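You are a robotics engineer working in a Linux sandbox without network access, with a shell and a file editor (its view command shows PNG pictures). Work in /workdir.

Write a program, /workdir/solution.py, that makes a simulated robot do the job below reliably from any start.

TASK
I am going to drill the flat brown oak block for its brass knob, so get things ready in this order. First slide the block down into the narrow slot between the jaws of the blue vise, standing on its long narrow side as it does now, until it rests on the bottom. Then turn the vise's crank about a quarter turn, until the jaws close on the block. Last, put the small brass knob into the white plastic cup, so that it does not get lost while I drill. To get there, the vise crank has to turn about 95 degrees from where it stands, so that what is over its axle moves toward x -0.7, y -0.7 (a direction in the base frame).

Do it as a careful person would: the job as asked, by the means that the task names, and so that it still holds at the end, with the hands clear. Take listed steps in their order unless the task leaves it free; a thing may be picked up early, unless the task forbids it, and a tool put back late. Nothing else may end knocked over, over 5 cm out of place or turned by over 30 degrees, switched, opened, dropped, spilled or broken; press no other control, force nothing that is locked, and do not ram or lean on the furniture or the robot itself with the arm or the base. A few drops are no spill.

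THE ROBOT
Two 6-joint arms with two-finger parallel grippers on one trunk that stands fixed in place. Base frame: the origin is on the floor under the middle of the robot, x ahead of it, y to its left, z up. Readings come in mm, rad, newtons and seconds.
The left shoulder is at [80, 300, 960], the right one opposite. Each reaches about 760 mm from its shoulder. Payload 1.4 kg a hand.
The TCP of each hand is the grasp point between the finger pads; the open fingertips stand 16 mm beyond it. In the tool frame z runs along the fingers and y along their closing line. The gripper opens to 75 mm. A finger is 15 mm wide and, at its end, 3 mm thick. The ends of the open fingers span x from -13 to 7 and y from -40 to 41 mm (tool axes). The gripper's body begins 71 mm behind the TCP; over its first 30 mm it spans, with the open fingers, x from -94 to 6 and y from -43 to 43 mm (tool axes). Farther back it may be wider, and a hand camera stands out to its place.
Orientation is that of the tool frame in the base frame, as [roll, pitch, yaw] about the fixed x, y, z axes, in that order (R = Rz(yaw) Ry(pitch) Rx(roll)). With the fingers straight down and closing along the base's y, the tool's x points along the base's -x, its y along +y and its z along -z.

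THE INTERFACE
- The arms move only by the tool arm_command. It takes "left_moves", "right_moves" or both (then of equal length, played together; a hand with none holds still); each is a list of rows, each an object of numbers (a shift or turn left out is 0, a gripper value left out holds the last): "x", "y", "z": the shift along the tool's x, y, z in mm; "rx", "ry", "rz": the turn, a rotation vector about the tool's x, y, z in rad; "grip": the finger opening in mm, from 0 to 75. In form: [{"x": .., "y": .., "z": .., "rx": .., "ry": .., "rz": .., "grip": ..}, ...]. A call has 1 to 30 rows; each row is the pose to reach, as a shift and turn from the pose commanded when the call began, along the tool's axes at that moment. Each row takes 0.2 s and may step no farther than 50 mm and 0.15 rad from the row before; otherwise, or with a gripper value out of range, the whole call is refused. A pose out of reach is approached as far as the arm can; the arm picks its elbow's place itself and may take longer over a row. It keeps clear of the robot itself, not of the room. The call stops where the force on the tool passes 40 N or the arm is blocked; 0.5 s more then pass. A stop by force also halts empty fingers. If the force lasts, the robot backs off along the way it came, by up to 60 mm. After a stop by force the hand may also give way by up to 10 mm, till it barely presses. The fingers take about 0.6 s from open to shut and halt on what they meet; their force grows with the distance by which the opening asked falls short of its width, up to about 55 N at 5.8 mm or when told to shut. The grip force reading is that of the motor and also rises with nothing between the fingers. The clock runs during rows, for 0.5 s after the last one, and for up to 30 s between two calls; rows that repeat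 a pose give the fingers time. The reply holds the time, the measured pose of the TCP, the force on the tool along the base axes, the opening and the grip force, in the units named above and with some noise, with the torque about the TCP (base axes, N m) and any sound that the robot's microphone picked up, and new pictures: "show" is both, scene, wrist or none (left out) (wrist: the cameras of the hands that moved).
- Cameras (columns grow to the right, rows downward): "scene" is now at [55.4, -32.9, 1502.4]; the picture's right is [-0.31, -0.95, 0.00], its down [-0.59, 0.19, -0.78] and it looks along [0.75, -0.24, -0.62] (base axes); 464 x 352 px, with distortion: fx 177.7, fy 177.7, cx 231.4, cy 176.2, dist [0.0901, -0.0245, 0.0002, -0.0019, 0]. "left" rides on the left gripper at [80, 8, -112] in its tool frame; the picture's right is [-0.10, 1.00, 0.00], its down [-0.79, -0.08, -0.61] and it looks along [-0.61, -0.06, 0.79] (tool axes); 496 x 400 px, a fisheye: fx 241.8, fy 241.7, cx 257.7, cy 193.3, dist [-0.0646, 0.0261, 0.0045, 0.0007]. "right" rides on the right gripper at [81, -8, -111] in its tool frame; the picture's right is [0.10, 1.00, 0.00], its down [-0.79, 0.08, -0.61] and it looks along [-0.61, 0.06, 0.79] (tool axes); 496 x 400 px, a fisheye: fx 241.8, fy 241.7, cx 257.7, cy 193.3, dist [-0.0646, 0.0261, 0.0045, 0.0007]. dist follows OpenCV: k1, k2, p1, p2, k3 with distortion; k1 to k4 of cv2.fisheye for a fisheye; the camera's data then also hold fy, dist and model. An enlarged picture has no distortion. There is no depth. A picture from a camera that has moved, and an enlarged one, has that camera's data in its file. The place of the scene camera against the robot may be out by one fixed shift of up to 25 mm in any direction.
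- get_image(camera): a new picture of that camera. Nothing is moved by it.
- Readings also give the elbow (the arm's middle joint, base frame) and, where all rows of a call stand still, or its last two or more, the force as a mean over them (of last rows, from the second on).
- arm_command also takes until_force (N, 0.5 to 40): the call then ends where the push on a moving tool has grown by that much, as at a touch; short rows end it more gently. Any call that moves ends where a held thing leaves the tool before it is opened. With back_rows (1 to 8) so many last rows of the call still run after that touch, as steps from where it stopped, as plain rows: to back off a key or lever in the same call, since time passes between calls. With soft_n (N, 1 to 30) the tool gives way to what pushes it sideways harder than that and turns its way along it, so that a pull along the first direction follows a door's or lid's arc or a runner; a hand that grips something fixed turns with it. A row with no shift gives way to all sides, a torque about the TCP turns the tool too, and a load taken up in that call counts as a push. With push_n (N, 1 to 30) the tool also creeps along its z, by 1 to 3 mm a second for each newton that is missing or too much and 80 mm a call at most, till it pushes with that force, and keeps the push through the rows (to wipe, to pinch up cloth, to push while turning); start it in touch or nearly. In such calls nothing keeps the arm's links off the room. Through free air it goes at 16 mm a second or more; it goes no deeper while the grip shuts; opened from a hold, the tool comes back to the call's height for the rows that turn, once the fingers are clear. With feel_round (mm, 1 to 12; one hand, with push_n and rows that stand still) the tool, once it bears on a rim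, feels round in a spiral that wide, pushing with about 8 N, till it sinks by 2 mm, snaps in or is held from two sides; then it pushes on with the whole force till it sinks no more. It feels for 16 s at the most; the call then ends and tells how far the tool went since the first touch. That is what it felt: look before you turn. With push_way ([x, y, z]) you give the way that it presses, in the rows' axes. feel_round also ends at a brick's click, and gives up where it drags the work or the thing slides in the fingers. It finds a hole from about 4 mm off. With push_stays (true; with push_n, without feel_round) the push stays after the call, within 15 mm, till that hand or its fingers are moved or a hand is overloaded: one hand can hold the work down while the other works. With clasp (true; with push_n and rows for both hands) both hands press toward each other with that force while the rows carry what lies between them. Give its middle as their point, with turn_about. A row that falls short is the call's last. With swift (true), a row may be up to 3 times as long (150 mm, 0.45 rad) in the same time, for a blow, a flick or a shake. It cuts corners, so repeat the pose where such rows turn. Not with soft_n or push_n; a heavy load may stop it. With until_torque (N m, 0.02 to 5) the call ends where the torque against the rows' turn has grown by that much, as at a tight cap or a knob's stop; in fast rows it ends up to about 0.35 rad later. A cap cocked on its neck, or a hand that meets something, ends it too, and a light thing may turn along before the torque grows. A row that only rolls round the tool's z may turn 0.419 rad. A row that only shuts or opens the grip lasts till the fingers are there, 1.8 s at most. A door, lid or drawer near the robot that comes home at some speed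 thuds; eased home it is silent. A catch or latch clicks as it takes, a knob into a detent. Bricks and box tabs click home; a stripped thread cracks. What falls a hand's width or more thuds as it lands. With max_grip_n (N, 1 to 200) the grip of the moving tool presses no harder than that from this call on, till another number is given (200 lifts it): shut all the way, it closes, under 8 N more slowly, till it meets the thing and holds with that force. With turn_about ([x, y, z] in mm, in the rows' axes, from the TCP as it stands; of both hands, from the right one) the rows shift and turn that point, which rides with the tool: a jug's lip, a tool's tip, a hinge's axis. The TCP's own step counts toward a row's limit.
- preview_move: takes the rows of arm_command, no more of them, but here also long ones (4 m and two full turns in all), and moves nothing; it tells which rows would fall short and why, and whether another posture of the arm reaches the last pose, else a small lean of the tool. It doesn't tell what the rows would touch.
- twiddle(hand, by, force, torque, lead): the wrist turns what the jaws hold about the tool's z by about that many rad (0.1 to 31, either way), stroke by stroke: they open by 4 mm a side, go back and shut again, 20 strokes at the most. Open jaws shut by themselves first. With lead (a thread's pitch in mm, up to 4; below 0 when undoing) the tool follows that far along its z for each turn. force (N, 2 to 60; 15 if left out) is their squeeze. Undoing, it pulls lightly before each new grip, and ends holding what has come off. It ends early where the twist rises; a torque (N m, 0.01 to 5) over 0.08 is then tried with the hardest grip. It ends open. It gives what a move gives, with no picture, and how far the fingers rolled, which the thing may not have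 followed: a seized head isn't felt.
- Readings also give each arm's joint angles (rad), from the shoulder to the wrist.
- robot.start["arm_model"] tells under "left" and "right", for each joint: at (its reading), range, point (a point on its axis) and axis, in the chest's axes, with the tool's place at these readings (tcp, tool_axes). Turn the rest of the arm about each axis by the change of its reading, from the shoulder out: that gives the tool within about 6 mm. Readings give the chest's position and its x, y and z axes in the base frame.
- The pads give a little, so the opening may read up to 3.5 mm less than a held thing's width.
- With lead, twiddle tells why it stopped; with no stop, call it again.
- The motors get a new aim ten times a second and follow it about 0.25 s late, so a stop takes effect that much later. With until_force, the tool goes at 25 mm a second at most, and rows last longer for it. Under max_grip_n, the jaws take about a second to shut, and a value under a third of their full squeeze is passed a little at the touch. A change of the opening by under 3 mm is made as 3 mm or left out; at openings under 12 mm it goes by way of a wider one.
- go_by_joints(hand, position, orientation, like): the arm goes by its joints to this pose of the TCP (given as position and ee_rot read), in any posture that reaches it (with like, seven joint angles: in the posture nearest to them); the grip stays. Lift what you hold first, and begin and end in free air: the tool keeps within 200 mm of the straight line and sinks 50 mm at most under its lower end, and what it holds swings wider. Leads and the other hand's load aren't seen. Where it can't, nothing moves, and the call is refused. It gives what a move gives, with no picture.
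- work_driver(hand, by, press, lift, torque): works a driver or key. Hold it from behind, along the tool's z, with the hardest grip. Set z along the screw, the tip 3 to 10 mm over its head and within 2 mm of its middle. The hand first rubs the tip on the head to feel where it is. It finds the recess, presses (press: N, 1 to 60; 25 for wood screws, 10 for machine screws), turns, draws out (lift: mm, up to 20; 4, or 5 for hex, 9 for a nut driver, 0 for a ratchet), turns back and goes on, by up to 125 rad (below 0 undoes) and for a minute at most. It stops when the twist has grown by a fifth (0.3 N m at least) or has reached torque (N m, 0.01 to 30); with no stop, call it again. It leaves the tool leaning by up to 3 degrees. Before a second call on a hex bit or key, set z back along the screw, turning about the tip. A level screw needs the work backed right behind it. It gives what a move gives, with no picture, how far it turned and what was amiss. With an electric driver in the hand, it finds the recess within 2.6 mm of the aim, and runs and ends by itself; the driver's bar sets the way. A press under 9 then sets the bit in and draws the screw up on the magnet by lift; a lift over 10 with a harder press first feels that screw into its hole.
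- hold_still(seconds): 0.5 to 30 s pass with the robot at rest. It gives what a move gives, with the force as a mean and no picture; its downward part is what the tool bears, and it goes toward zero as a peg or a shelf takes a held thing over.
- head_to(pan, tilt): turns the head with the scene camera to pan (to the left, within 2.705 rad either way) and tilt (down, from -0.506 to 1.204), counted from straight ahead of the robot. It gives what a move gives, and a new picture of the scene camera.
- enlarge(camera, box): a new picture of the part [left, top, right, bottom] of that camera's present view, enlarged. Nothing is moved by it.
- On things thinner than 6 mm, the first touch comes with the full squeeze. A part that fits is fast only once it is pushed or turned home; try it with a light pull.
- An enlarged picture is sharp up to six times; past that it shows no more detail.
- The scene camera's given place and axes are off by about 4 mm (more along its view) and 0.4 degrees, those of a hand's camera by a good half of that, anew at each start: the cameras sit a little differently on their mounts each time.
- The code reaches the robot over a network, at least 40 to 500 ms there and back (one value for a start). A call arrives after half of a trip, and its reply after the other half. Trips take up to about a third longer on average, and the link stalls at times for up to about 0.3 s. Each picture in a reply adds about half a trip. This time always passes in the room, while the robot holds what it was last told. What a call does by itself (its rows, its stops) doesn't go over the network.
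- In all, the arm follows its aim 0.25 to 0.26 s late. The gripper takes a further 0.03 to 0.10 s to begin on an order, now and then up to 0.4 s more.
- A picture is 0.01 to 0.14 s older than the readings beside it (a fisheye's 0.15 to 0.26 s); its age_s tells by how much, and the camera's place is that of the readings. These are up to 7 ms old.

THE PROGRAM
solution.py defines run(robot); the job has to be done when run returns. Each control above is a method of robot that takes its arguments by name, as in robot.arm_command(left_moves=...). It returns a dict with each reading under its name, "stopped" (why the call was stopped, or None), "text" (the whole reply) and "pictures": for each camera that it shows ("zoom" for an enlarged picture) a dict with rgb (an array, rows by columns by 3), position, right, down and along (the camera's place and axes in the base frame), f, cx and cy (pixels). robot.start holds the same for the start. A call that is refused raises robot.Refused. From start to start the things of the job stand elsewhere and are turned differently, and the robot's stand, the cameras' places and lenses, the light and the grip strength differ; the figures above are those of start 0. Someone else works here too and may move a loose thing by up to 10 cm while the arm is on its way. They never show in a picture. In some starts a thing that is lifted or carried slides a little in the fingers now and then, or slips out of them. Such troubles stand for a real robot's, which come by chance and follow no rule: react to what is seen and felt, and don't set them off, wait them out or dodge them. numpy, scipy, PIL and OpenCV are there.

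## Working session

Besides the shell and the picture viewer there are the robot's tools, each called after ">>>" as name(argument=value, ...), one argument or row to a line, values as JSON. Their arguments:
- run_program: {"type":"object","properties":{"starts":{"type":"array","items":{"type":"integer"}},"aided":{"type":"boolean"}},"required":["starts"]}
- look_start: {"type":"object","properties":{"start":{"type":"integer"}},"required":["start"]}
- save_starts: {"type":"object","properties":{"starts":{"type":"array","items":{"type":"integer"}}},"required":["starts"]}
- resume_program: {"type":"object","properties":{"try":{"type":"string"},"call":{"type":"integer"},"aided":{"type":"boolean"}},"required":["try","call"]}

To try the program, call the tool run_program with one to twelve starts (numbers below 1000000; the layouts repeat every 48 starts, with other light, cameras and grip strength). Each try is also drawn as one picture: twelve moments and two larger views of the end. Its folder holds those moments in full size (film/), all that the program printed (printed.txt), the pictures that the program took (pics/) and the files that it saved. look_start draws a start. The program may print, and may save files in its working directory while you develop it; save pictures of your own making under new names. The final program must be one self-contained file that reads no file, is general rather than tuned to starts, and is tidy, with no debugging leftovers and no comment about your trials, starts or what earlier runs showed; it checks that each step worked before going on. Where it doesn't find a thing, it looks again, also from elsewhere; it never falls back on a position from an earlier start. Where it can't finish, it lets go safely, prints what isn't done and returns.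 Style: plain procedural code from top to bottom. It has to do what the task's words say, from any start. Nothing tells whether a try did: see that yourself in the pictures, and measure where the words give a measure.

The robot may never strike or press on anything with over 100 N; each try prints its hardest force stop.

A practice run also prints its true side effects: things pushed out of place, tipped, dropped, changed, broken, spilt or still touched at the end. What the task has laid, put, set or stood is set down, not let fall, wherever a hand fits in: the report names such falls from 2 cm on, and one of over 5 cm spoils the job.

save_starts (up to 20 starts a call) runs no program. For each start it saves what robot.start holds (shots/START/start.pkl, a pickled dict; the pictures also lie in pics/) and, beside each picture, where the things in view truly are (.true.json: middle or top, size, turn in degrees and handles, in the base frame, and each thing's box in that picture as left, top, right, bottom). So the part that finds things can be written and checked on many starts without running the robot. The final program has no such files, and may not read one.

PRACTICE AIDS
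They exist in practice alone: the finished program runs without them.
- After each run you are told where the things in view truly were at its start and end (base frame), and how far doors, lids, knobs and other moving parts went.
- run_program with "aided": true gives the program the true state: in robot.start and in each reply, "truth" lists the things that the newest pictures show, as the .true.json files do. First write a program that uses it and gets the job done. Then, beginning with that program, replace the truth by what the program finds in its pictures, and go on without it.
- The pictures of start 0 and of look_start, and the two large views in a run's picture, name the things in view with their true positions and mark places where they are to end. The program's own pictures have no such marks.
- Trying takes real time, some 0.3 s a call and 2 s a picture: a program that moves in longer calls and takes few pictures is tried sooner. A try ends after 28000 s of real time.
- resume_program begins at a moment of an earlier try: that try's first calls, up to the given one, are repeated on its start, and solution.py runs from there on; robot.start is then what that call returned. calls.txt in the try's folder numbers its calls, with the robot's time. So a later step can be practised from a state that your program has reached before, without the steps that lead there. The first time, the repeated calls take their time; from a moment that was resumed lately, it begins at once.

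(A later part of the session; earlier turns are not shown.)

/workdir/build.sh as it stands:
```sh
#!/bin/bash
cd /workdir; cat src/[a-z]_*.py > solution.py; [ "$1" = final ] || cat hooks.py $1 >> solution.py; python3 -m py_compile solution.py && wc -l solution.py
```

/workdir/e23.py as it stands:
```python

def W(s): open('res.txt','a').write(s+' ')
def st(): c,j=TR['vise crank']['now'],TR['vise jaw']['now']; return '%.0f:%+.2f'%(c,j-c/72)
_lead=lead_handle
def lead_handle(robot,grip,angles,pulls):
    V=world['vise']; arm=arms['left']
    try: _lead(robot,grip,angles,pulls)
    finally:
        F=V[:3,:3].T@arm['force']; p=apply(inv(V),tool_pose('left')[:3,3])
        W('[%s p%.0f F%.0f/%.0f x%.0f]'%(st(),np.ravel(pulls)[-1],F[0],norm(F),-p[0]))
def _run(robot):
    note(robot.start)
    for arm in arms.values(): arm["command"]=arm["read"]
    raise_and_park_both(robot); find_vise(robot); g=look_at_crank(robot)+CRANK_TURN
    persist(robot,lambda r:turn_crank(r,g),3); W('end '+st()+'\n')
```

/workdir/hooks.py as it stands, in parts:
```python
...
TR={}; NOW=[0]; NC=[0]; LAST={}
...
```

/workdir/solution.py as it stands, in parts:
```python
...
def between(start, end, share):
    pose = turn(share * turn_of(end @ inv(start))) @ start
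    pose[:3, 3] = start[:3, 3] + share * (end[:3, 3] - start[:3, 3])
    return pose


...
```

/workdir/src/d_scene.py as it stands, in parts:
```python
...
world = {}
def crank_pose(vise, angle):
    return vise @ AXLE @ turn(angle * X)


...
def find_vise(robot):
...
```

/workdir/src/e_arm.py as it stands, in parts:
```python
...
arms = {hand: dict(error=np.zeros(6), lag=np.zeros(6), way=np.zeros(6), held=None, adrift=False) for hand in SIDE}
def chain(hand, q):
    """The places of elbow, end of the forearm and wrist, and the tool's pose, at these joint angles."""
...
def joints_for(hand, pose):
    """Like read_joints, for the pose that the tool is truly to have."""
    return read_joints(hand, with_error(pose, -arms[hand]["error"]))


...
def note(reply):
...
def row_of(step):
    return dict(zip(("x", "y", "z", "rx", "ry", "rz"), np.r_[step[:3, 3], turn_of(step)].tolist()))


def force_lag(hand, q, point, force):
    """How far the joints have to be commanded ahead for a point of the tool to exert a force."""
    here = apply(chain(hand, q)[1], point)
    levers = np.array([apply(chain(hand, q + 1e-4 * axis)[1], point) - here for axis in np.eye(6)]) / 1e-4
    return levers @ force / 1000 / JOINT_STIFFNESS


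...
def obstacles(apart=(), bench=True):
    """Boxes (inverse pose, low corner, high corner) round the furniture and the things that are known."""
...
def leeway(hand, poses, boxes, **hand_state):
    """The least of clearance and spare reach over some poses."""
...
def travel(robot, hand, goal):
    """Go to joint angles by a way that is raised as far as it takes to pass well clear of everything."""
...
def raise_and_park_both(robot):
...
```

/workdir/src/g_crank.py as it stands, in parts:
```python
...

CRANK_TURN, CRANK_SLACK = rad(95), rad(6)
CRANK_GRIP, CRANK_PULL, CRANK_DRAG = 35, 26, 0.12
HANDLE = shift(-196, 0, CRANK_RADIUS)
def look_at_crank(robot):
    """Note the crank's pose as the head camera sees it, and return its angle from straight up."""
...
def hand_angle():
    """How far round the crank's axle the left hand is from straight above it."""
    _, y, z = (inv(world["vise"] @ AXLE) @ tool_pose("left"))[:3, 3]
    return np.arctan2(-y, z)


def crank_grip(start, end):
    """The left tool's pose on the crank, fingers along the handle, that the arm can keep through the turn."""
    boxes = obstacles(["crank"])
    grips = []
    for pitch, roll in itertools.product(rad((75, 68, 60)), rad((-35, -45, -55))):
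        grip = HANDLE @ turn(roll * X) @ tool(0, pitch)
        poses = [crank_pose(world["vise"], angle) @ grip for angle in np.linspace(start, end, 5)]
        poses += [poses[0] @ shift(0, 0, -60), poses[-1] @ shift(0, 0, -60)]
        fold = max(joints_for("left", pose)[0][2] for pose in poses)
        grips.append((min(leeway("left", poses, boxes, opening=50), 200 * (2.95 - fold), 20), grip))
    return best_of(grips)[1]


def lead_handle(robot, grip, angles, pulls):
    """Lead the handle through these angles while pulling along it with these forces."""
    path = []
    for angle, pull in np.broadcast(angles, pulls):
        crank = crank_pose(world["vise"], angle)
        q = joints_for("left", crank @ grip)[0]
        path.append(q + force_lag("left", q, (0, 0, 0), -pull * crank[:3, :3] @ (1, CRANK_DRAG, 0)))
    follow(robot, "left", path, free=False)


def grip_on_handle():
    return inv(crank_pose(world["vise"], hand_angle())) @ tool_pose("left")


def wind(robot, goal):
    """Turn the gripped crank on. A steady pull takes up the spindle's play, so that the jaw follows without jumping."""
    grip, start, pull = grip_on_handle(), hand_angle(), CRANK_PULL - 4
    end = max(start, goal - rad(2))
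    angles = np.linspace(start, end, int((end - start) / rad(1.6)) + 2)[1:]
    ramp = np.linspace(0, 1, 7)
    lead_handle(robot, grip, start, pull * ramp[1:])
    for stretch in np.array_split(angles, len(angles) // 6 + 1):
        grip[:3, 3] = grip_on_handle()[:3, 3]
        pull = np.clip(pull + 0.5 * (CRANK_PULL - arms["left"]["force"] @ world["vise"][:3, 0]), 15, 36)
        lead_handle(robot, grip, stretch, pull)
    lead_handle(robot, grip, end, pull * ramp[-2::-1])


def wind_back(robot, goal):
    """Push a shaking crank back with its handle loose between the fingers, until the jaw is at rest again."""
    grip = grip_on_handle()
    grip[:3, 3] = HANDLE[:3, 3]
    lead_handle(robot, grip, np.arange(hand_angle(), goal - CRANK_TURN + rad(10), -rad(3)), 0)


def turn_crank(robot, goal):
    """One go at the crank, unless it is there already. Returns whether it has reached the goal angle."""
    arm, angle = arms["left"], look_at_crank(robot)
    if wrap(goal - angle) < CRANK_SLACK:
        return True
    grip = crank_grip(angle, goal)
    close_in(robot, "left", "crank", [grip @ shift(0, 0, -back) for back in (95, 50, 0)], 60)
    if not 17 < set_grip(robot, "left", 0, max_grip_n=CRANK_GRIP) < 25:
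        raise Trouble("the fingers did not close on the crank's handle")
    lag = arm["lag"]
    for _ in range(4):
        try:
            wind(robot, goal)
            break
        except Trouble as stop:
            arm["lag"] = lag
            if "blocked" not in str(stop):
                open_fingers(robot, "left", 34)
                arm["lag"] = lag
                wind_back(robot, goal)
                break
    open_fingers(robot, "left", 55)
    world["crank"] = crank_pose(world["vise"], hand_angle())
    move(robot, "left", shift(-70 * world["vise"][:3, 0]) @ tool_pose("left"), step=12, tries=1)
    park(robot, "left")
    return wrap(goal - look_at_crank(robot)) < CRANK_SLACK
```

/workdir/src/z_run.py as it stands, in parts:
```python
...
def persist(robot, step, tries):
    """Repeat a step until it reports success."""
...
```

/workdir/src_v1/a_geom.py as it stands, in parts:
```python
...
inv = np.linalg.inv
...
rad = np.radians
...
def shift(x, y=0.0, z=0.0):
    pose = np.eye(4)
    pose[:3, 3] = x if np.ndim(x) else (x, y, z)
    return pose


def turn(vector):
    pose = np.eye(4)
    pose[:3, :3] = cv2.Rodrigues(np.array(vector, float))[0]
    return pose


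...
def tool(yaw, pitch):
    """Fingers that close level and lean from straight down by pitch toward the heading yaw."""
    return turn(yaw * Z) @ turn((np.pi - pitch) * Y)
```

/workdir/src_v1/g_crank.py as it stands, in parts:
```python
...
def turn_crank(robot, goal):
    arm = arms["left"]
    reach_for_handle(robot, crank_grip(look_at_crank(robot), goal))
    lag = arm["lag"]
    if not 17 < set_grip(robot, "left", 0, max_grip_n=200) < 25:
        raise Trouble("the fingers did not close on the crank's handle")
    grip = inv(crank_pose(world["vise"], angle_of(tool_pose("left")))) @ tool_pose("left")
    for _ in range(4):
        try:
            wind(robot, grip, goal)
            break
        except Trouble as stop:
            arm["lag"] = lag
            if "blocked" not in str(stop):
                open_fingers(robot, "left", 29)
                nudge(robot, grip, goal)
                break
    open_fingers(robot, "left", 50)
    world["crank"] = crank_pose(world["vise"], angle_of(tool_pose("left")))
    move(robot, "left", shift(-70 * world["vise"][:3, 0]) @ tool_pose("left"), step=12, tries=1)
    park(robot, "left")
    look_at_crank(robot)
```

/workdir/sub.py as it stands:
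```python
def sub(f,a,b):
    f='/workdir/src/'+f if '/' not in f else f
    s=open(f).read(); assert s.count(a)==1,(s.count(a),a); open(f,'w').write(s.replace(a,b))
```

```bash
cd /workdir; python3 - <<'E'
from sub import sub
s=open('src/g_crank.py').read()
a=s.index('def wind(');b=s.index('def turn_crank')
s=s[:a]+'''def wind(robot, goal):
    """Turn the gripped crank on. A steady pull takes up the spindle's play, so that the jaw follows without jumping."""
    grip, aim, pull = grip_on_handle(), hand_angle(), CRANK_PULL - 4
    ramp = np.linspace(0, 1, 7)
    lead_handle(robot, grip, aim, pull * ramp[1:])
    for _ in range(40):
        grip[2, 3] = grip_on_handle()[2, 3]
        lack = CRANK_PULL - arms["left"]["force"] @ world["vise"][:3, 0]
        pulls = np.linspace(pull, np.clip(pull + 0.6 * lack, 15, 45), 5)[1:]
        stretch = 0 if lack > 5 and pull < 45 else min(rad(6.4), goal - aim)
        lead_handle(robot, grip, aim + stretch * np.linspace(0.25, 1, 4), pulls)
        aim, pull = aim + stretch, pulls[-1]
        if aim > goal - rad(0.5):
            break
    lead_handle(robot, grip, aim, pull * ramp[-2::-1])


def nudge(robot, goal):
    """Push a shaking crank on in short steps, with its handle loose between the fingers."""
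    grip, aim = grip_on_handle(), hand_angle()
    while aim < goal + rad(10) and hand_angle() < goal:
        lead_handle(robot, grip, aim + rad(np.arange(1, 7)), 0)
        aim += rad(6)


'''+s[b:]
s=s.replace('CRANK_GRIP, CRANK_PULL, CRANK_DRAG = 35, 26, 0.12','CRANK_PULL, CRANK_DRAG = 27, 0.12').replace('max_grip_n=CRANK_GRIP','max_grip_n=200')
s=s.replace('wind(robot, goal)\n            break','wind(robot, goal - rad(3))\n            break').replace('''                arm["lag"] = lag
                wind_back(robot, goal)''','''                nudge(robot, goal)''')
open('src/g_crank.py','w').write(s)
E
sed -i "s/W('\[%s p%.0f F%.0f\/%.0f x%.0f\]'%(st(),np.ravel(pulls)\[-1\],F\[0\],norm(F),-p\[0\]))/W('%s,p%.0f,F%.0f,%.0f'%(st().replace('-0.','.'),np.ravel(pulls)[-1],F[0],-p[0]-196))/" e23.py
./build.sh e23.py
```

```text
1491 solution.py
```

>>> run_program(
  starts=[26,4,24,63],
  aided=true,
)

```text
start 26: the program ran to its end; ended at 95 s after 56 calls; force stops 0; side effects: none; picture: runs/036_start26/film.png
truly, at the start (base frame, mm): oak block middle [574.0, -56.0, 917.0], turned -81.0 degrees; vise jaws top [564.0, 270.0, 958.0], turned -90.0 degrees; vise crank middle [413.0, 270.0, 960.0], turned to 0.0 degrees (shut 0.0, open 360.0); cabinet knob middle [571.0, -201.0, 893.0], turned -32.0 degrees; oil measuring cup middle [726.0, -144.0, 930.0], turned -142.0 degrees; vise jaw middle [519.0, 270.0, 968.0], slid to 0.0 (shut 0.0, open 42.0); drive sprocket middle [680.0, -314.0, 886.0], turned 90.0 degrees; drive sprocket middle [680.0, -454.0, 886.0], turned 90.0 degrees; sponge middle [734.0, 321.0, 896.0]
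truly, at the end (base frame, mm): oak block middle [574.0, -56.0, 917.0], turned -81.0 degrees; vise crank middle [415.0, 240.0, 928.0], turned to 93.1 degrees (shut 0.0, open 360.0); cabinet knob middle [571.0, -201.0, 893.0], turned -32.0 degrees; oil measuring cup middle [726.0, -144.0, 930.0], turned -142.0 degrees; vise jaw middle [521.0, 270.0, 968.0], slid to 1.3 (shut 0.0, open 42.0)
truly, parts that move: vise crank turns from 0 (shut) to 360 (open) degrees: 0 at the start, 0 to 93.1 on the way, 93.1 at the end; vise jaw slides from 0 (shut) to 42 (open) mm: 0 at the start, 0 to 1.3 on the way, 1.3 at the end
t 94 calls 56  56.4 c36 STOP row 4 (left hand): the arm was blocked (hand on something ou

start 4: the program ran to its end; ended at 65 s after 43 calls; force stops 0; side effects: none; picture: runs/036_start4/film.png
truly, at the start (base frame, mm): oak block middle [590.0, 99.0, 917.0], turned 167.0 degrees; vise jaws top [564.0, 270.0, 958.0], turned -90.0 degrees; vise crank middle [413.0, 270.0, 960.0], turned to 0.0 degrees (shut 0.0, open 360.0); cabinet knob middle [678.0, -190.0, 893.0], turned -132.0 degrees; oil measuring cup middle [662.0, -76.0, 930.0], turned -163.0 degrees; vise jaw middle [519.0, 270.0, 968.0], slid to 0.0 (shut 0.0, open 42.0); drive sprocket middle [680.0, -326.0, 886.0], turned 90.0 degrees; drive sprocket middle [680.0, -466.0, 886.0], turned 90.0 degrees
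truly, at the end (base frame, mm): oak block middle [590.0, 99.0, 917.0], turned 167.0 degrees; vise crank middle [415.0, 241.0, 925.0], turned to 98.9 degrees (shut 0.0, open 360.0); cabinet knob middle [678.0, -190.0, 893.0], turned -132.0 degrees; oil measuring cup middle [662.0, -76.0, 930.0], turned -163.0 degrees; vise jaw middle [521.0, 270.0, 968.0], slid to 1.2 (shut 0.0, open 42.0)
truly, parts that move: vise crank turns from 0 (shut) to 360 (open) degrees: 0 at the start, 0 to 99.1 on the way, 98.9 at the end; vise jaw slides from 0 (shut) to 42 (open) mm: 0 at the start, 0 to 1.2 on the way, 1.2 at the end
t 64 calls 43

start 24: the program ran to its end; ended at 106 s after 74 calls; force stops 0; side effects: none; picture: runs/036_start24/film.png
truly, at the start (base frame, mm): oak block middle [570.0, -21.0, 917.0], turned 90.0 degrees; vise jaws top [564.0, 270.0, 958.0], turned -90.0 degrees; vise crank middle [413.0, 270.0, 960.0], turned to 0.0 degrees (shut 0.0, open 360.0); cabinet knob middle [583.0, -131.0, 893.0], turned -176.0 degrees; oil measuring cup middle [751.0, -198.0, 930.0], turned -95.0 degrees; vise jaw middle [519.0, 270.0, 968.0], slid to 0.0 (shut 0.0, open 42.0); drive sprocket middle [680.0, -321.0, 886.0], turned 90.0 degrees; drive sprocket middle [680.0, -461.0, 886.0], turned 90.0 degrees; sponge middle [734.0, 321.0, 896.0]
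truly, at the end (base frame, mm): oak block middle [570.0, -21.0, 917.0], turned 90.0 degrees; vise crank middle [415.0, 240.0, 927.0], turned to 95.6 degrees (shut 0.0, open 360.0); cabinet knob middle [583.0, -131.0, 893.0], turned -176.0 degrees; oil measuring cup middle [751.0, -198.0, 930.0], turned -95.0 degrees; vise jaw middle [521.0, 270.0, 968.0], slid to 1.3 (shut 0.0, open 42.0)
truly, parts that move: vise crank turns from 0 (shut) to 360 (open) degrees: 0 at the start, -0.2 to 95.7 on the way, 95.6 at the end; vise jaw slides from 0 (shut) to 42 (open) mm: 0 at the start, 0 to 3.1 on the way, 1.3 at the end
t 106 calls 74

start 63: the program ran to its end; ended at 56 s after 40 calls; force stops 0; side effects: none; picture: runs/036_start63/film.png
truly, at the start (base frame, mm): oak block middle [622.0, -136.0, 917.0], turned 90.0 degrees; vise jaws top [731.0, 4.0, 958.0], turned -135.0 degrees; vise crank middle [625.0, 111.0, 960.0], turned to 0.0 degrees (shut 0.0, open 360.0); cabinet knob middle [524.0, -244.0, 893.0], turned -22.0 degrees; oil measuring cup middle [716.0, -308.0, 930.0], turned -33.0 degrees; drive sprocket middle [481.0, -410.0, 886.0], turned 45.0 degrees; drive sprocket middle [382.0, -509.0, 886.0], turned 45.0 degrees; rag cabinet top drawer middle [631.0, -349.0, 713.0], slid to -0.0 (shut 0.0, open 392.0); valve cover middle [530.0, -601.0, 902.0], turned 45.0 degrees; vise jaw middle [700.0, 36.0, 968.0], slid to 0.0 (shut 0.0, open 42.0)
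truly, at the end (base frame, mm): oak block middle [622.0, -136.0, 917.0], turned 90.0 degrees; vise crank middle [604.0, 89.0, 928.0], turned to 93.9 degrees (shut 0.0, open 360.0); cabinet knob middle [524.0, -244.0, 893.0], turned -22.0 degrees; oil measuring cup middle [716.0, -308.0, 930.0], turned -33.0 degrees; drive sprocket middle [382.0, -509.0, 886.0], turned 45.0 degrees; drive sprocket middle [481.0, -410.0, 886.0], turned 45.0 degrees; valve cover middle [530.0, -601.0, 902.0], turned 45.0 degrees; washer heat dial middle [-1.0, -748.0, 800.0], turned to -0.0 degrees (shut 0.0, open 80.0)
truly, parts that move: vise crank turns from 0 (shut) to 360 (open) degrees: 0 at the start, -0.1 to 93.9 on the way, 93.9 at the end; rag cabinet top drawer slides from 0 (shut) to 392 (open) mm: -0 at the start, -0 to -0 on the way, -0 at the end; vise jaw slides from 0 (shut) to 42 (open) mm: 0 at the start, 0 to 1.2 on the way, 1.2 at the end; washer heat dial turns from 0 (shut) to 80 (open) degrees: -0 at the start, -0 to -0 on the way, -0 at the end
t 56 calls 40  33.5 c27 STOP row 4 (left hand): the arm was blocked (hand on something ou
```

```bash
cd /workdir; for d in runs/036_*; do echo == $d; cat $d/res.txt; grep -E "OOR|STOP" $d/log.txt | grep -v " c1 " | cut -c1-150; done
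```

```text
== runs/036_start24
-0:+0.00,p23,F20,4 -0:+0.00,p27,F18,4 -0:+0.00,p32,F29,5 6:.08,p31,F25,5 12:.17,p32,F29,5 19:.27,p31,F25,5 22:.30,p33,F24,5 22:.30,p34,F25,5 28:.39,p35,F22,5 29:.41,p38,F23,5 29:.31,p41,F22,5 30:.31,p44,F23,5 36:.29,p45,F21,5 42:.29,p45,F16,4 49:.28,p45,F17,4 56:.17,p45,F17,4 64:.28,p45,F20,4 66:.32,p45,F19,5 59:+0.28,p0,F-25,-2 45:.23,p23,F20,4 45:.23,p27,F26,5 52:.32,p28,F19,5 52:.32,p33,F27,6 58:.41,p33,F26,6 65:.40,p34,F26,6 71:.49,p34,F30,6 78:.38,p32,F26,5 85:.48,p33,F28,6 91:.47,p32,F28,6 96:.43,p32,F27,6 96:.03,p0,F2,1 end 96:-0.03
  30.7 c26 OOR left  row 3 (row 3: the arm would meet the robot's body; short by 4.0 mm and 0.07 rad)
 31.5 c27 OOR left  row 1 (row 1: the arm would meet the robot's body; short by 6.0 mm and 0.035 rad)
 33.8 c29 OOR left  row 1 (row 1: the arm would meet the robot's body; short by 4.0 mm and 0.035 rad)
 34.6 c30 OOR left  row 1 (row 1: the arm would meet the robot's body; short by 5.0 mm and 0.052 rad)
 35.5 c31 OOR left  row 1 (row 1: the arm would meet the robot's body; short by 5.0 mm and 0.052 rad)
 65.5 c47 OOR left  row 6 (row 6: the arm would meet the robot's body; short by 4.0 mm and 0.017 rad)
== runs/036_start26
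0:.00,p23,F20,2 0:.00,p27,F20,3 0:.00,p32,F20,4 0:.00,p36,F27,4 6:.08,p36,F27,4 12:.17,p36,F25,4 19:.27,p37,F24,4 25:+0.05,p38,F2,-1 25:.25,p23,F26,4 31:.23,p23,F17,3 32:.24,p29,F27,4 38:.33,p29,F24,4 45:.33,p31,F25,5 51:.41,p32,F30,5 58:.51,p31,F27,5 65:.50,p30,F31,6 71:.38,p28,F28,6 78:.48,p27,F28,6 84:.47,p27,F29,7 90:.45,p26,F30,7 93:.39,p24,F29,7 93:+0.01,p0,F7,2 end 93:+0.01
  56.4 c36 STOP stopped in row 4 (left hand): the arm was blocked (hand on something outside); the commanded pose is now the m
 89.8 c53 OOR left  row 7 (row 7: the arm would meet the robot's body; short by 7.0 mm and 0.0 rad)
 91.0 c54 OOR left  row 1 (row 1: the arm would meet the robot's body; short by 9.0 mm and 0.035 rad)
== runs/036_start4
0:.00,p23,F31,1 6:.09,p21,F22,0 6:.09,p24,F23,1 13:.18,p26,F20,1 13:.18,p30,F22,1 13:.18,p33,F23,1 20:.28,p35,F23,1 27:.37,p37,F24,2 34:.47,p39,F27,2 43:.40,p39,F27,3 50:.39,p39,F30,3 56:.38,p37,F27,2 63:.47,p37,F28,2 70:.47,p37,F31,2 77:.36,p34,F28,2 84:.36,p34,F28,2 90:.45,p33,F27,3 96:.44,p33,F28,3 99:.38,p33,F27,3 99:.17,p0,F-2,-2 end 99:-0.17
 == runs/036_start63
-0:+0.00,p23,F22,3 0:.00,p26,F23,3 6:.09,p28,F25,3 12:.17,p30,F27,4 19:.26,p30,F26,4 26:.36,p31,F25,5 32:.35,p32,F26,5 39:.34,p32,F26,6 45:.32,p33,F24,6 52:.02,p34,F-3,1 52:.22,p23,F25,6 58:.31,p24,F23,7 65:.40,p26,F25,8 71:.48,p28,F28,8 78:.48,p27,F29,8 84:.47,p26,F30,8 90:.46,p24,F30,8 94:.40,p23,F28,8 94:.10,p0,F4,2 end 94:-0.10
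  33.5 c27 STOP stopped in row 4 (left hand): the arm was blocked (hand on something outside); the commanded pose is now the m
```

```bash
cd /workdir; cat > e24.py <<'E'

def W(s): open('res.txt','a').write(s+'\n')
def _run(robot):
    note(robot.start)
    for arm in arms.values(): arm["command"]=arm["read"]
    raise_and_park_both(robot); find_vise(robot); look_at_crank(robot)
    g=crank_grip(0,CRANK_TURN); W('chosen pitch %.0f'%np.degrees(np.arccos(-(turn(-np.arctan2(g[2,1],g[1,1])*X)@g)[2,2]))+' roll %.0f'%np.degrees(np.arctan2(g[2,1],g[1,1])))
    travel(robot,'left',joints_for('left',world['crank']@g@shift(0,0,-50))[0]); arm=arms['left']; boxes=obstacles(['crank'])
    import re
    for pitch in (105,90,75,60,45):
      for roll in (-15,-45,-75):
        grip=HANDLE@turn(rad(roll)*X)@tool(0,rad(pitch)); out=''
        for pull in (0,25,38,50):
            rows=[]; qs=[]
            for a in rad((0,24,48,72,96)):
                c=crank_pose(world['vise'],a); q=joints_for('left',c@grip)[0]; q=q+force_lag('left',q,(0,0,0),-pull*c[:3,0]); qs.append(q)
                rows.append(row_of(inv(arm['command'])@chain('left',q)[1]))
            t=robot.preview_move(left_moves=rows)['text']; m=re.search(r'short: row ([\d, ]+)\(row \d+: (.{25})',t)
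            out+=' p%d %s'%(pull,(m.group(1).replace(', ','').strip()+('B' if 'would meet' in m.group(2) else 'J')) if m else 'ok')
            if pull==25: Q=np.array(qs)
        W('%d %d'%(pitch,roll)+out+' | q2 %.2f q3 %.2f q4 %s lee %.0f'%(Q[:,1].min(),Q[:,2].max(),Q[[0,2,4],3].round(1),leeway('left',[crank_pose(world['vise'],a)@grip for a in rad((0,48,96))],boxes,opening=50)))
E
./build.sh e24.py
```

```text
1497 solution.py
```

>>> run_program(
  starts=[24],
  aided=true,
)

```text
start 24: the program ran to its end; ended at 20 s after 69 calls; force stops 0; side effects: none; picture: runs/037_start24/film.png
truly, at the start (base frame, mm): oak block middle [570.0, -21.0, 917.0], turned 90.0 degrees; vise jaws top [564.0, 270.0, 958.0], turned -90.0 degrees; vise crank middle [413.0, 270.0, 960.0], turned to 0.0 degrees (shut 0.0, open 360.0); cabinet knob middle [583.0, -131.0, 893.0], turned -176.0 degrees; oil measuring cup middle [751.0, -198.0, 930.0], turned -95.0 degrees; vise jaw middle [519.0, 270.0, 968.0], slid to 0.0 (shut 0.0, open 42.0); drive sprocket middle [680.0, -321.0, 886.0], turned 90.0 degrees; drive sprocket middle [680.0, -461.0, 886.0], turned 90.0 degrees; sponge middle [734.0, 321.0, 896.0]
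truly, at the end (base frame, mm): oak block middle [570.0, -21.0, 917.0], turned 90.0 degrees; vise jaws top [564.0, 270.0, 958.0], turned -90.0 degrees; vise crank middle [413.0, 270.0, 960.0], turned to 0.0 degrees (shut 0.0, open 360.0); cabinet knob middle [583.0, -131.0, 893.0], turned -176.0 degrees; oil measuring cup middle [751.0, -198.0, 930.0], turned -95.0 degrees; vise jaw middle [519.0, 270.0, 968.0], slid to 0.0 (shut 0.0, open 42.0)
truly, parts that move: vise crank turns from 0 (shut) to 360 (open) degrees: 0 at the start, 0 to 0 on the way, 0 at the end; vise jaw slides from 0 (shut) to 42 (open) mm: 0 at the start, 0 to 0 on the way, 0 at the end
t 14 calls 69
```

```bash
cd /workdir; cat runs/037_*/res.txt
```

```text
chosen pitch 68 roll -35
105 -15 p0 12345J p25 12345J p38 12345J p50 12345J | q2 -0.33 q3 3.25 q4 [-1.6 -2.  -2.3] lee -123
105 -45 p0 12345J p25 12345J p38 12345J p50 12345J | q2 -0.42 q3 3.24 q4 [-1.4 -2.2 -2.6] lee -156
105 -75 p0 12345J p25 12345J p38 12345J p50 12345J | q2 -0.56 q3 3.23 q4 [-1.1 -2.2 -2.7] lee -177
90 -15 p0 5J p25 5J p38 345J p50 345J | q2 -0.84 q3 3.07 q4 [-0.5 -1.  -2. ] lee -67
90 -45 p0 5J p25 45J p38 12345J p50 12345J | q2 -0.80 q3 3.09 q4 [-0.6 -0.8 -1.8] lee -42
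90 -75 p0 125J p25 12345J p38 12345J p50 12345J | q2 -0.74 q3 3.14 q4 [-0.8 -0.8 -1.6] lee -25
75 -15 p0 ok p25 ok p38 ok p50 12345B | q2 -0.81 q3 2.87 q4 [ 0.1 -0.2 -1.6] lee -12
75 -45 p0 ok p25 ok p38 ok p50 ok | q2 -0.79 q3 2.90 q4 [-0.1 -0.  -0.9] lee 40
75 -75 p0 ok p25 5B p38 45B p50 45B | q2 -0.74 q3 3.02 q4 [-0.7 -0.1 -0.5] lee 30
60 -15 p0 ok p25 5J p38 12345B p50 12345B | q2 -0.65 q3 2.67 q4 [ 0.6  0.4 -0.9] lee 14
60 -45 p0 ok p25 ok p38 2345B p50 2345B | q2 -0.64 q3 2.64 q4 [0.3 0.5 0. ] lee 37
60 -75 p0 ok p25 ok p38 45B p50 345B | q2 -0.62 q3 2.85 q4 [-0.5  0.4  0.2] lee 29
45 -15 p0 ok p25 ok p38 ok p50 123B | q2 -0.44 q3 2.27 q4 [1.  1.  1.2] lee 3
45 -45 p0 ok p25 ok p38 ok p50 2345B | q2 -0.44 q3 2.37 q4 [0.8 1.  0.8] lee 35
45 -75 p0 ok p25 ok p38 145J p50 12345J | q2 -0.44 q3 2.60 q4 [-0.   0.8  0.8] lee 29
```

```bash
cd /workdir; python3 - <<'E'
from sub import sub
s=open('src/g_crank.py').read()
a=s.index('def crank_grip(');b=s.index('def lead_handle')
s=s[:a]+'''def crank_grip(start, end):
    """The left tool's pose on the crank: fingers as straight along the handle as the arm can keep through the turn."""
    boxes = obstacles(["crank"])
    for pitch in rad((90, 82, 75)):
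        grip = HANDLE @ turn(-np.pi / 4 * X) @ tool(0, pitch)
        poses = [crank_pose(world["vise"], angle) @ shift(-back) @ grip
                 for angle in np.linspace(start, end, 5) for back in (0, 50)]
        if leeway("left", poses, boxes, opening=50) > 15:
            break
    return grip


'''+s[b:]
s=s.replace('''    grip, aim, pull = grip_on_handle(), hand_angle(), CRANK_PULL - 4
    ramp = np.linspace(0, 1, 7)
    lead_handle(robot, grip, aim, pull * ramp[1:])
    for _ in range(40):
        grip[2, 3] = grip_on_handle()[2, 3]
''','''    grip, aim, pull = grip_on_handle(), hand_angle(), CRANK_PULL - 4
    ramp = np.linspace(0, 1, 7)
    lead_handle(robot, grip, aim, pull * ramp[1:])
    for _ in range(40):
        grip = between(grip, grip_on_handle(), 0.6)
''').replace('shift(-70 * world["vise"][:3, 0])','shift(-58 * world["vise"][:3, 0])')
open('src/g_crank.py','w').write(s)
E
./build.sh final; python3 - <<'E'
exec(open('/workdir/solution.py').read())
for c,y in [((731.3,-66.4),-45),((731.3,4.3),-45),((695.9,-31.1),-45),((766.6,39.6),-45),((564,270),0)]:
    world.clear(); world['vise']=shift(*c,958)@turn(rad(y)*Z)
    g=crank_grip(0,CRANK_TURN); print(c,np.degrees(np.arcsin(g[0,2])).round(),[round(leeway('left',[crank_pose(world['vise'],a)@shift(-b)@HANDLE@turn(-np.pi/4*X)@tool(0,rad(p)) for a in np.linspace(0,1.66,5) for b in (0,50)],obstacles(),opening=50)) for p in (90,82,75)])
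E
sed -i "s/F\[0\],-p\[0\]-196))/F[0],-p[0]-196)+',%.0f'%np.degrees(np.arcsin(grip_on_handle()[0,2])))/" e23.py; ./build.sh e23.py
```

```text
1386 solution.py
(731.3, -66.4) 90.0 [19, 40, 39]
(731.3, 4.3) 82.0 [9, 38, 39]
(695.9, -31.1) 82.0 [1, 31, 39]
(766.6, 39.6) 90.0 [20, 40, 39]
(564, 270) 82.0 [-64, 21, 39]
1490 solution.py
```

>>> run_program(
  starts=[26,24,63,10],
  aided=true,
)

```text
start 26: the program ran to its end; ended at 218 s after 117 calls; force stops 0; side effects: none; picture: runs/038_start26/film.png
truly, at the start (base frame, mm): oak block middle [574.0, -56.0, 917.0], turned -81.0 degrees; vise jaws top [564.0, 270.0, 958.0], turned -90.0 degrees; vise crank middle [413.0, 270.0, 960.0], turned to 0.0 degrees (shut 0.0, open 360.0); cabinet knob middle [571.0, -201.0, 893.0], turned -32.0 degrees; oil measuring cup middle [726.0, -144.0, 930.0], turned -142.0 degrees; vise jaw middle [519.0, 270.0, 968.0], slid to 0.0 (shut 0.0, open 42.0); drive sprocket middle [680.0, -314.0, 886.0], turned 90.0 degrees; drive sprocket middle [680.0, -454.0, 886.0], turned 90.0 degrees; sponge middle [734.0, 321.0, 896.0]
truly, at the end (base frame, mm): oak block middle [574.0, -56.0, 917.0], turned -81.0 degrees; vise crank middle [415.0, 240.0, 932.0], turned to 86.4 degrees (shut 0.0, open 360.0); cabinet knob middle [571.0, -201.0, 893.0], turned -32.0 degrees; oil measuring cup middle [726.0, -144.0, 930.0], turned -142.0 degrees; vise jaw middle [521.0, 270.0, 968.0], slid to 1.2 (shut 0.0, open 42.0)
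truly, parts that move: vise crank turns from 0 (shut) to 360 (open) degrees: 0 at the start, -2.7 to 86.8 on the way, 86.4 at the end; vise jaw slides from 0 (shut) to 42 (open) mm: 0 at the start, 0 to 2.4 on the way, 1.2 at the end
t 217 calls 117

start 24: the program ran to its end; ended at 105 s after 65 calls; force stops 0; side effects: none; picture: runs/038_start24/film.png
truly, at the start (base frame, mm): oak block middle [570.0, -21.0, 917.0], turned 90.0 degrees; vise jaws top [564.0, 270.0, 958.0], turned -90.0 degrees; vise crank middle [413.0, 270.0, 960.0], turned to 0.0 degrees (shut 0.0, open 360.0); cabinet knob middle [583.0, -131.0, 893.0], turned -176.0 degrees; oil measuring cup middle [751.0, -198.0, 930.0], turned -95.0 degrees; vise jaw middle [519.0, 270.0, 968.0], slid to 0.0 (shut 0.0, open 42.0); drive sprocket middle [680.0, -321.0, 886.0], turned 90.0 degrees; drive sprocket middle [680.0, -461.0, 886.0], turned 90.0 degrees; sponge middle [734.0, 321.0, 896.0]
truly, at the end (base frame, mm): oak block middle [570.0, -21.0, 917.0], turned 90.0 degrees; vise crank middle [415.0, 240.0, 930.0], turned to 90.2 degrees (shut 0.0, open 360.0); cabinet knob middle [583.0, -131.0, 893.0], turned -176.0 degrees; oil measuring cup middle [751.0, -198.0, 930.0], turned -95.0 degrees; vise jaw middle [521.0, 270.0, 968.0], slid to 1.1 (shut 0.0, open 42.0)
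truly, parts that move: vise crank turns from 0 (shut) to 360 (open) degrees: 0 at the start, 0 to 90.4 on the way, 90.2 at the end; vise jaw slides from 0 (shut) to 42 (open) mm: 0 at the start, 0 to 1.2 on the way, 1.1 at the end
t 105 calls 65

start 63: the program ran to its end; ended at 82 s after 59 calls; force stops 2, the hardest at 60 N; side effects: none; picture: runs/038_start63/film.png
truly, at the start (base frame, mm): oak block middle [622.0, -136.0, 917.0], turned 90.0 degrees; vise jaws top [731.0, 4.0, 958.0], turned -135.0 degrees; vise crank middle [625.0, 111.0, 960.0], turned to 0.0 degrees (shut 0.0, open 360.0); cabinet knob middle [524.0, -244.0, 893.0], turned -22.0 degrees; oil measuring cup middle [716.0, -308.0, 930.0], turned -33.0 degrees; drive sprocket middle [481.0, -410.0, 886.0], turned 45.0 degrees; drive sprocket middle [382.0, -509.0, 886.0], turned 45.0 degrees; rag cabinet top drawer middle [631.0, -349.0, 713.0], slid to -0.0 (shut 0.0, open 392.0); valve cover middle [530.0, -601.0, 902.0], turned 45.0 degrees; vise jaw middle [700.0, 36.0, 968.0], slid to 0.0 (shut 0.0, open 42.0)
truly, at the end (base frame, mm): oak block middle [622.0, -136.0, 917.0], turned 90.0 degrees; vise crank middle [605.0, 89.0, 922.0], turned to 105.3 degrees (shut 0.0, open 360.0); cabinet knob middle [524.0, -244.0, 893.0], turned -22.0 degrees; oil measuring cup middle [716.0, -308.0, 930.0], turned -33.0 degrees; drive sprocket middle [382.0, -509.0, 886.0], turned 45.0 degrees; drive sprocket middle [481.0, -410.0, 886.0], turned 45.0 degrees; valve cover middle [530.0, -601.0, 902.0], turned 45.0 degrees; washer heat dial middle [-1.0, -748.0, 800.0], turned to -0.0 degrees (shut 0.0, open 80.0)
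truly, parts that move: vise crank turns from 0 (shut) to 360 (open) degrees: 0 at the start, 0 to 105.3 on the way, 105.3 at the end; rag cabinet top drawer slides from 0 (shut) to 392 (open) mm: -0 at the start, -0 to -0 on the way, -0 at the end; vise jaw slides from 0 (shut) to 42 (open) mm: 0 at the start, 0 to 5.9 on the way, 0 at the end; washer heat dial turns from 0 (shut) to 80 (open) degrees: -0 at the start, -0 to -0 on the way, -0 at the end
t 81 calls 59  70.6 c53 STOP row 6 (left hand):  60 N (the readings are from after the ;  71.2 c54 STOP row 1 (left hand):  56 N (the readings are from after the

start 10: the program ran to its end; ended at 111 s after 84 calls; force stops 0; side effects: none; picture: runs/038_start10/film.png
truly, at the start (base frame, mm): oak block middle [604.0, -157.0, 917.0], turned -156.0 degrees; vise jaws top [767.0, 40.0, 958.0], turned -135.0 degrees; vise crank middle [660.0, 146.0, 960.0], turned to 0.0 degrees (shut 0.0, open 360.0); cabinet knob middle [508.0, -267.0, 893.0], turned -23.0 degrees; oil measuring cup middle [663.0, -372.0, 930.0], turned -85.0 degrees; drive sprocket middle [436.0, -455.0, 886.0], turned 45.0 degrees; drive sprocket middle [337.0, -554.0, 886.0], turned 45.0 degrees; valve cover middle [486.0, -646.0, 902.0], turned 45.0 degrees; rag cabinet top drawer middle [667.0, -313.0, 713.0], slid to -0.0 (shut 0.0, open 392.0); vise jaw middle [735.0, 71.0, 968.0], slid to 0.0 (shut 0.0, open 42.0)
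truly, at the end (base frame, mm): oak block middle [604.0, -157.0, 917.0], turned -156.0 degrees; vise crank middle [640.0, 124.0, 930.0], turned to 90.0 degrees (shut 0.0, open 360.0); cabinet knob middle [508.0, -267.0, 893.0], turned -23.0 degrees; oil measuring cup middle [663.0, -372.0, 930.0], turned -85.0 degrees; drive sprocket middle [337.0, -554.0, 886.0], turned 45.0 degrees; drive sprocket middle [436.0, -455.0, 886.0], turned 45.0 degrees; valve cover middle [486.0, -646.0, 902.0], turned 45.0 degrees; washer heat dial middle [34.0, -713.0, 800.0], turned to -0.0 degrees (shut 0.0, open 80.0)
truly, parts that move: vise crank turns from 0 (shut) to 360 (open) degrees: 0 at the start, -0.1 to 90 on the way, 90 at the end; rag cabinet top drawer slides from 0 (shut) to 392 (open) mm: -0 at the start, -0 to -0 on the way, -0 at the end; vise jaw slides from 0 (shut) to 42 (open) mm: 0 at the start, 0 to 1.2 on the way, 1.1 at the end; washer heat dial turns from 0 (shut) to 80 (open) degrees: -0 at the start, -0 to -0 on the way, -0 at the end
t 111 calls 84
```

```bash
cd /workdir; for d in runs/038_*; do echo == $d; cat $d/res.txt; grep -E "OOR|STOP" $d/log.txt | grep -v " c1 " | cut -c1-150; done
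```

```text
== runs/038_start10
-0:+0.00,p23,F23,4,90 7:.10,p26,F25,5,90 14:.20,p27,F28,5,89 22:.30,p26,F26,5,89 28:.39,p27,F29,5,89 35:.38,p26,F27,5,89 41:.37,p26,F29,4,89 47:.35,p25,F26,5,89 52:.33,p25,F25,5,89 58:.40,p27,F26,5,89 62:.37,p28,F26,6,88 68:.44,p28,F29,6,88 73:.41,p28,F24,6,88 78:.49,p30,F28,6,88 84:.37,p29,F27,6,88 87:.41,p29,F30,6,88 87:.01,p0,F3,1,89 88:.32,p23,F21,4,81 87:.31,p26,F28,6,80 88:.32,p26,F24,6,80 88:.22,p0,F4,0,81 88:.22,p23,F20,4,89 88:.22,p27,F26,5,89 90:.25,p27,F29,5,89 90:.15,p0,F0,0,90 end 90:-0.15
 == runs/038_start24
-0:+0.00,p23,F26,1,82 5:.07,p24,F28,1,81 11:.15,p23,F23,1,81 17:.24,p26,F24,1,81 24:.33,p27,F24,2,81 30:.41,p29,F20,2,81 30:.41,p33,F32,2,81 36:.49,p30,F29,2,81 42:.38,p29,F27,1,81 48:.46,p29,F26,1,81 54:.45,p30,F30,3,81 60:.43,p28,F28,3,81 66:.41,p27,F28,2,81 72:.40,p27,F25,2,81 78:.38,p28,F25,2,81 84:.37,p29,F28,2,81 87:.41,p28,F28,2,81 87:.01,p0,F4,-2,82 88:.22,p23,F21,3,75 86:.30,p26,F29,4,75 90:.36,p26,F26,4,75 90:.15,p0,F3,-0,75 end 90:-0.15
  76.9 c48 OOR left  row 18 (row 18: the arm would meet the robot's body; short by 9.0 mm and 0.052 rad)
== runs/038_start26
-1:+0.02,p23,F21,1,81 -3:+0.04,p26,F26,2,81 2:.03,p27,F25,2,81 8:.11,p29,F28,2,81 14:.20,p28,F24,2,81 21:.29,p30,F23,3,81 27:.27,p33,F24,4,81 32:.35,p34,F28,4,81 38:.43,p34,F27,4,81 39:.44,p34,F26,4,81 39:.44,p35,F26,4,81 39:.34,p36,F26,4,81 39:.35,p36,F27,4,81 40:.35,p36,F28,5,81 40:.35,p35,F28,5,81 40:.36,p35,F28,5,81 40:.36,p34,F29,5,81 39:+0.26,p0,F-29,-4,79 34:.18,p23,F20,3,74 33:.26,p27,F26,4,74 38:.32,p28,F21,4,74 37:.42,p32,F31,5,74 43:.49,p29,F27,5,74 48:.37,p29,F26,5,75 55:.46,p30,F28,6,75 61:.45,p29,F26,6,75 67:.43,p30,F27,6,75 73:.41,p29,F28,6,75 80:.40,p29,F29,6,76 86:.39,p28,F31,7,76 86:.09,p0,F4,1,77 86:.19,p23,F18,5,74 84:.27,p28,F27,6,74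 87:.31,p28,F23,6,74 86:.00,p0,F3,1,75 end 86:-0.00
  60.9 c38 OOR left  row 2 (row 2: the arm would meet the robot's body; short by 2.0 mm and 0.052 rad)
 62.1 c39 OOR left  row 1 (row 1: the arm would meet the robot's body; short by 5.0 mm and 0.035 rad)
 63.3 c40 OOR left  row 1 (row 1: the arm would meet the robot's body; short by 5.0 mm and 0.052 rad)
 64.6 c41 OOR left  row 1 (row 1: the arm would meet the robot's body; short by 5.0 mm and 0.052 rad)
 66.3 c42 OOR left  row 3 (row 3: the arm would meet the robot's body; short by 3.0 mm and 0.087 rad)
 67.8 c43 OOR left  row 2 (row 2: the arm would meet the robot's body; short by 2.0 mm and 0.052 rad)
 69.2 c44 OOR left  row 2 (row 2: the arm would meet the robot's body; short by 2.0 mm and 0.052 rad)
 77.7 c48 OOR left  row 10 (row 10: joint 3 at its end (1 is at the shoulder); short by 12.0 mm and 0.0 rad)
 95.4 c54 OOR left  row 30 (row 30: the arm would meet the robot's body; short by 3.0 mm and 0.017 rad)
 96.7 c55 OOR left  row 1 (row 1: the arm would meet the robot's body; short by 8.0 mm and 0.052 rad)
175.7 c95 OOR left  row 17 (row 17: the arm would meet the robot's body; short by 6.0 mm and 0.035 rad)
== runs/038_start63
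0:.00,p23,F24,2,90 8:.10,p25,F23,2,90 14:.20,p27,F26,3,90 22:.30,p27,F31,3,90 28:.39,p25,F27,3,90 34:.38,p25,F28,3,90 40:.36,p25,F28,3,90 46:.34,p24,F29,4,90 51:.41,p23,F23,4,90 57:.39,p25,F27,4,89 62:.37,p26,F25,4,89 68:.44,p27,F27,5,89 73:.42,p26,F27,5,89 79:.39,p26,F28,5,89 84:.37,p26,F28,5,89 89:.33,p25,F26,5,89 89:.13,p0,F5,0,89 90:+1.26,p23,F-28,10,83 100:+4.52,p0,F-3,18,83 end 105:-1.46
  70.6 c53 STOP stopped in row 6 (left hand): the force on the tool passed its limit at 60 N (the readings are from after the 
 71.2 c54 STOP stopped in row 1 (left hand): the force on the tool passed its limit at 56 N (the readings are from after the 
```

```bash
cd /workdir; grep -h "wound" runs/029_*/log.txt runs/03[04568]_*/log.txt | awk '{printf "%.0f/%.1f ", $5, $9-$5}'; echo; grep -h " crank angle" runs/029_*/log.txt runs/03[0468]_*/log.txt | awk '$7>30{printf "%.1f ", $7-$5}'; echo;  grep -h "wound" runs/038_*/log.txt | awk '{printf "%.0f/%.1f ", $5, $9-$5}'
```

```text
96/-0.1 99/1.7 97/-0.2 101/1.7 96/-0.6 97/-0.3 100/-1.5 98/0.1 96/-1.8 97/2.1 96/2.9 97/-2.0 97/1.1 101/0.3 96/-0.2 59/-0.2 98/-2.2 92/1.3 98/0.5 95/-1.1 88/-0.6 89/-0.9 89/0.9 89/-1.6 90/0.6 44/-4.7 86/-0.6 88/-2.1 89/0.2 
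-0.2 -0.5 -0.1 -0.2 0.1 -0.1 0.8 0.8 0.6 -0.4 1.3 -0.7 -1.1 -0.4 0.7 0.6 -0.6 -0.6 0.2 0.2 -0.4 -0.3 -0.2 -0.1 -0.2 -0.1 -0.2 -0.4 -0.1 -0.3 0.2 0.2 0.7 0.7 0.7 -0.2 -0.1 0.3 
88/-0.6 89/-0.9 89/0.9 89/-1.6 90/0.6 44/-4.7 86/-0.6 88/-2.1 89/0.2 
```

```bash
cd /workdir; python3 - <<'E'
from sub import sub
s=open('src/g_crank.py').read()
a=s.index('def wind(');b=s.index('def nudge')
s=s[:a]+'''def wind(robot, goal):
    """Turn the gripped crank on. A steady pull takes up the spindle's play, so that the jaw follows without jumping."""
    arm, axle = arms["left"], world["vise"][:3, 0]
    grip, aim, pull = grip_on_handle(), hand_angle(), CRANK_PULL - 3
    lead_handle(robot, grip, aim, np.linspace(0, pull, 13)[1:])
    for _ in range(40):
        if hand_angle() > goal - rad(0.7) or aim > hand_angle() + rad(20) or arm["adrift"]:
            break
        grip = between(grip, grip_on_handle(), 0.6)
        lack = CRANK_PULL - arm["force"] @ axle
        pulls = np.linspace(pull, np.clip(pull + 0.6 * lack, 15, 40), 5)[1:]
        stretch = 0 if lack > 5 and pull < 40 else np.clip(goal - hand_angle(), rad(1.5), rad(6.4))
        lead_handle(robot, grip, aim + stretch * np.linspace(0.25, 1, 4), pulls)
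        aim, pull = aim + stretch, pulls[-1]
    lead_handle(robot, grip, aim, np.linspace(pull, np.clip(pull - arm["force"] @ axle, 0, 10), 16)[1:])


'''+s[b:]
s=s.replace('wind(robot, goal - rad(3))','wind(robot, goal + rad(2))').replace('rad((90, 82, 75))','rad((82, 75))').replace('opening=50) > 15','opening=50) > 28').replace('rad(95), rad(6)','rad(95), rad(7)')
open('src/g_crank.py','w').write(s)
E
cat > e23.py <<'E'

def W(s): open('res.txt','a').write(s+' ')
def st(): c,j=TR['vise crank']['now'],TR['vise jaw']['now']; return '%.0f:%+.2f'%(c,j-c/72)
_lead=lead_handle
def lead_handle(robot,grip,angles,pulls):
    V=world['vise']; arm=arms['left']
    try: _lead(robot,grip,angles,pulls)
    finally:
        F=V[:3,:3].T@arm['force']
        W('%.0f/%.0f'%(np.ravel(pulls)[-1],F[0])+('[%s]'%st() if np.size(pulls)>4 else ''))
def _run(robot):
    note(robot.start)
    for arm in arms.values(): arm["command"]=arm["read"]
    raise_and_park_both(robot); find_vise(robot); g=look_at_crank(robot)+CRANK_TURN
    persist(robot,lambda r:turn_crank(r,g),3); W('end '+st()+'\n')
E
./build.sh e23.py
cat > sumrun.sh <<'E'
#!/bin/bash
for d in /workdir/runs/$1_*; do echo "== ${d##*_} $(cat $d/res.txt 2>/dev/null)"; grep -E "OOR|STOP|TROUBLE|NOSIGHT|SLIP" $d/log.txt | grep -v " c1 " | sed 's/stopped in //; s/the force on the tool passed its limit at//' | cut -c1-120 | head -${2:-6}; done
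E
chmod +x sumrun.sh
```

```text
1490 solution.py
```

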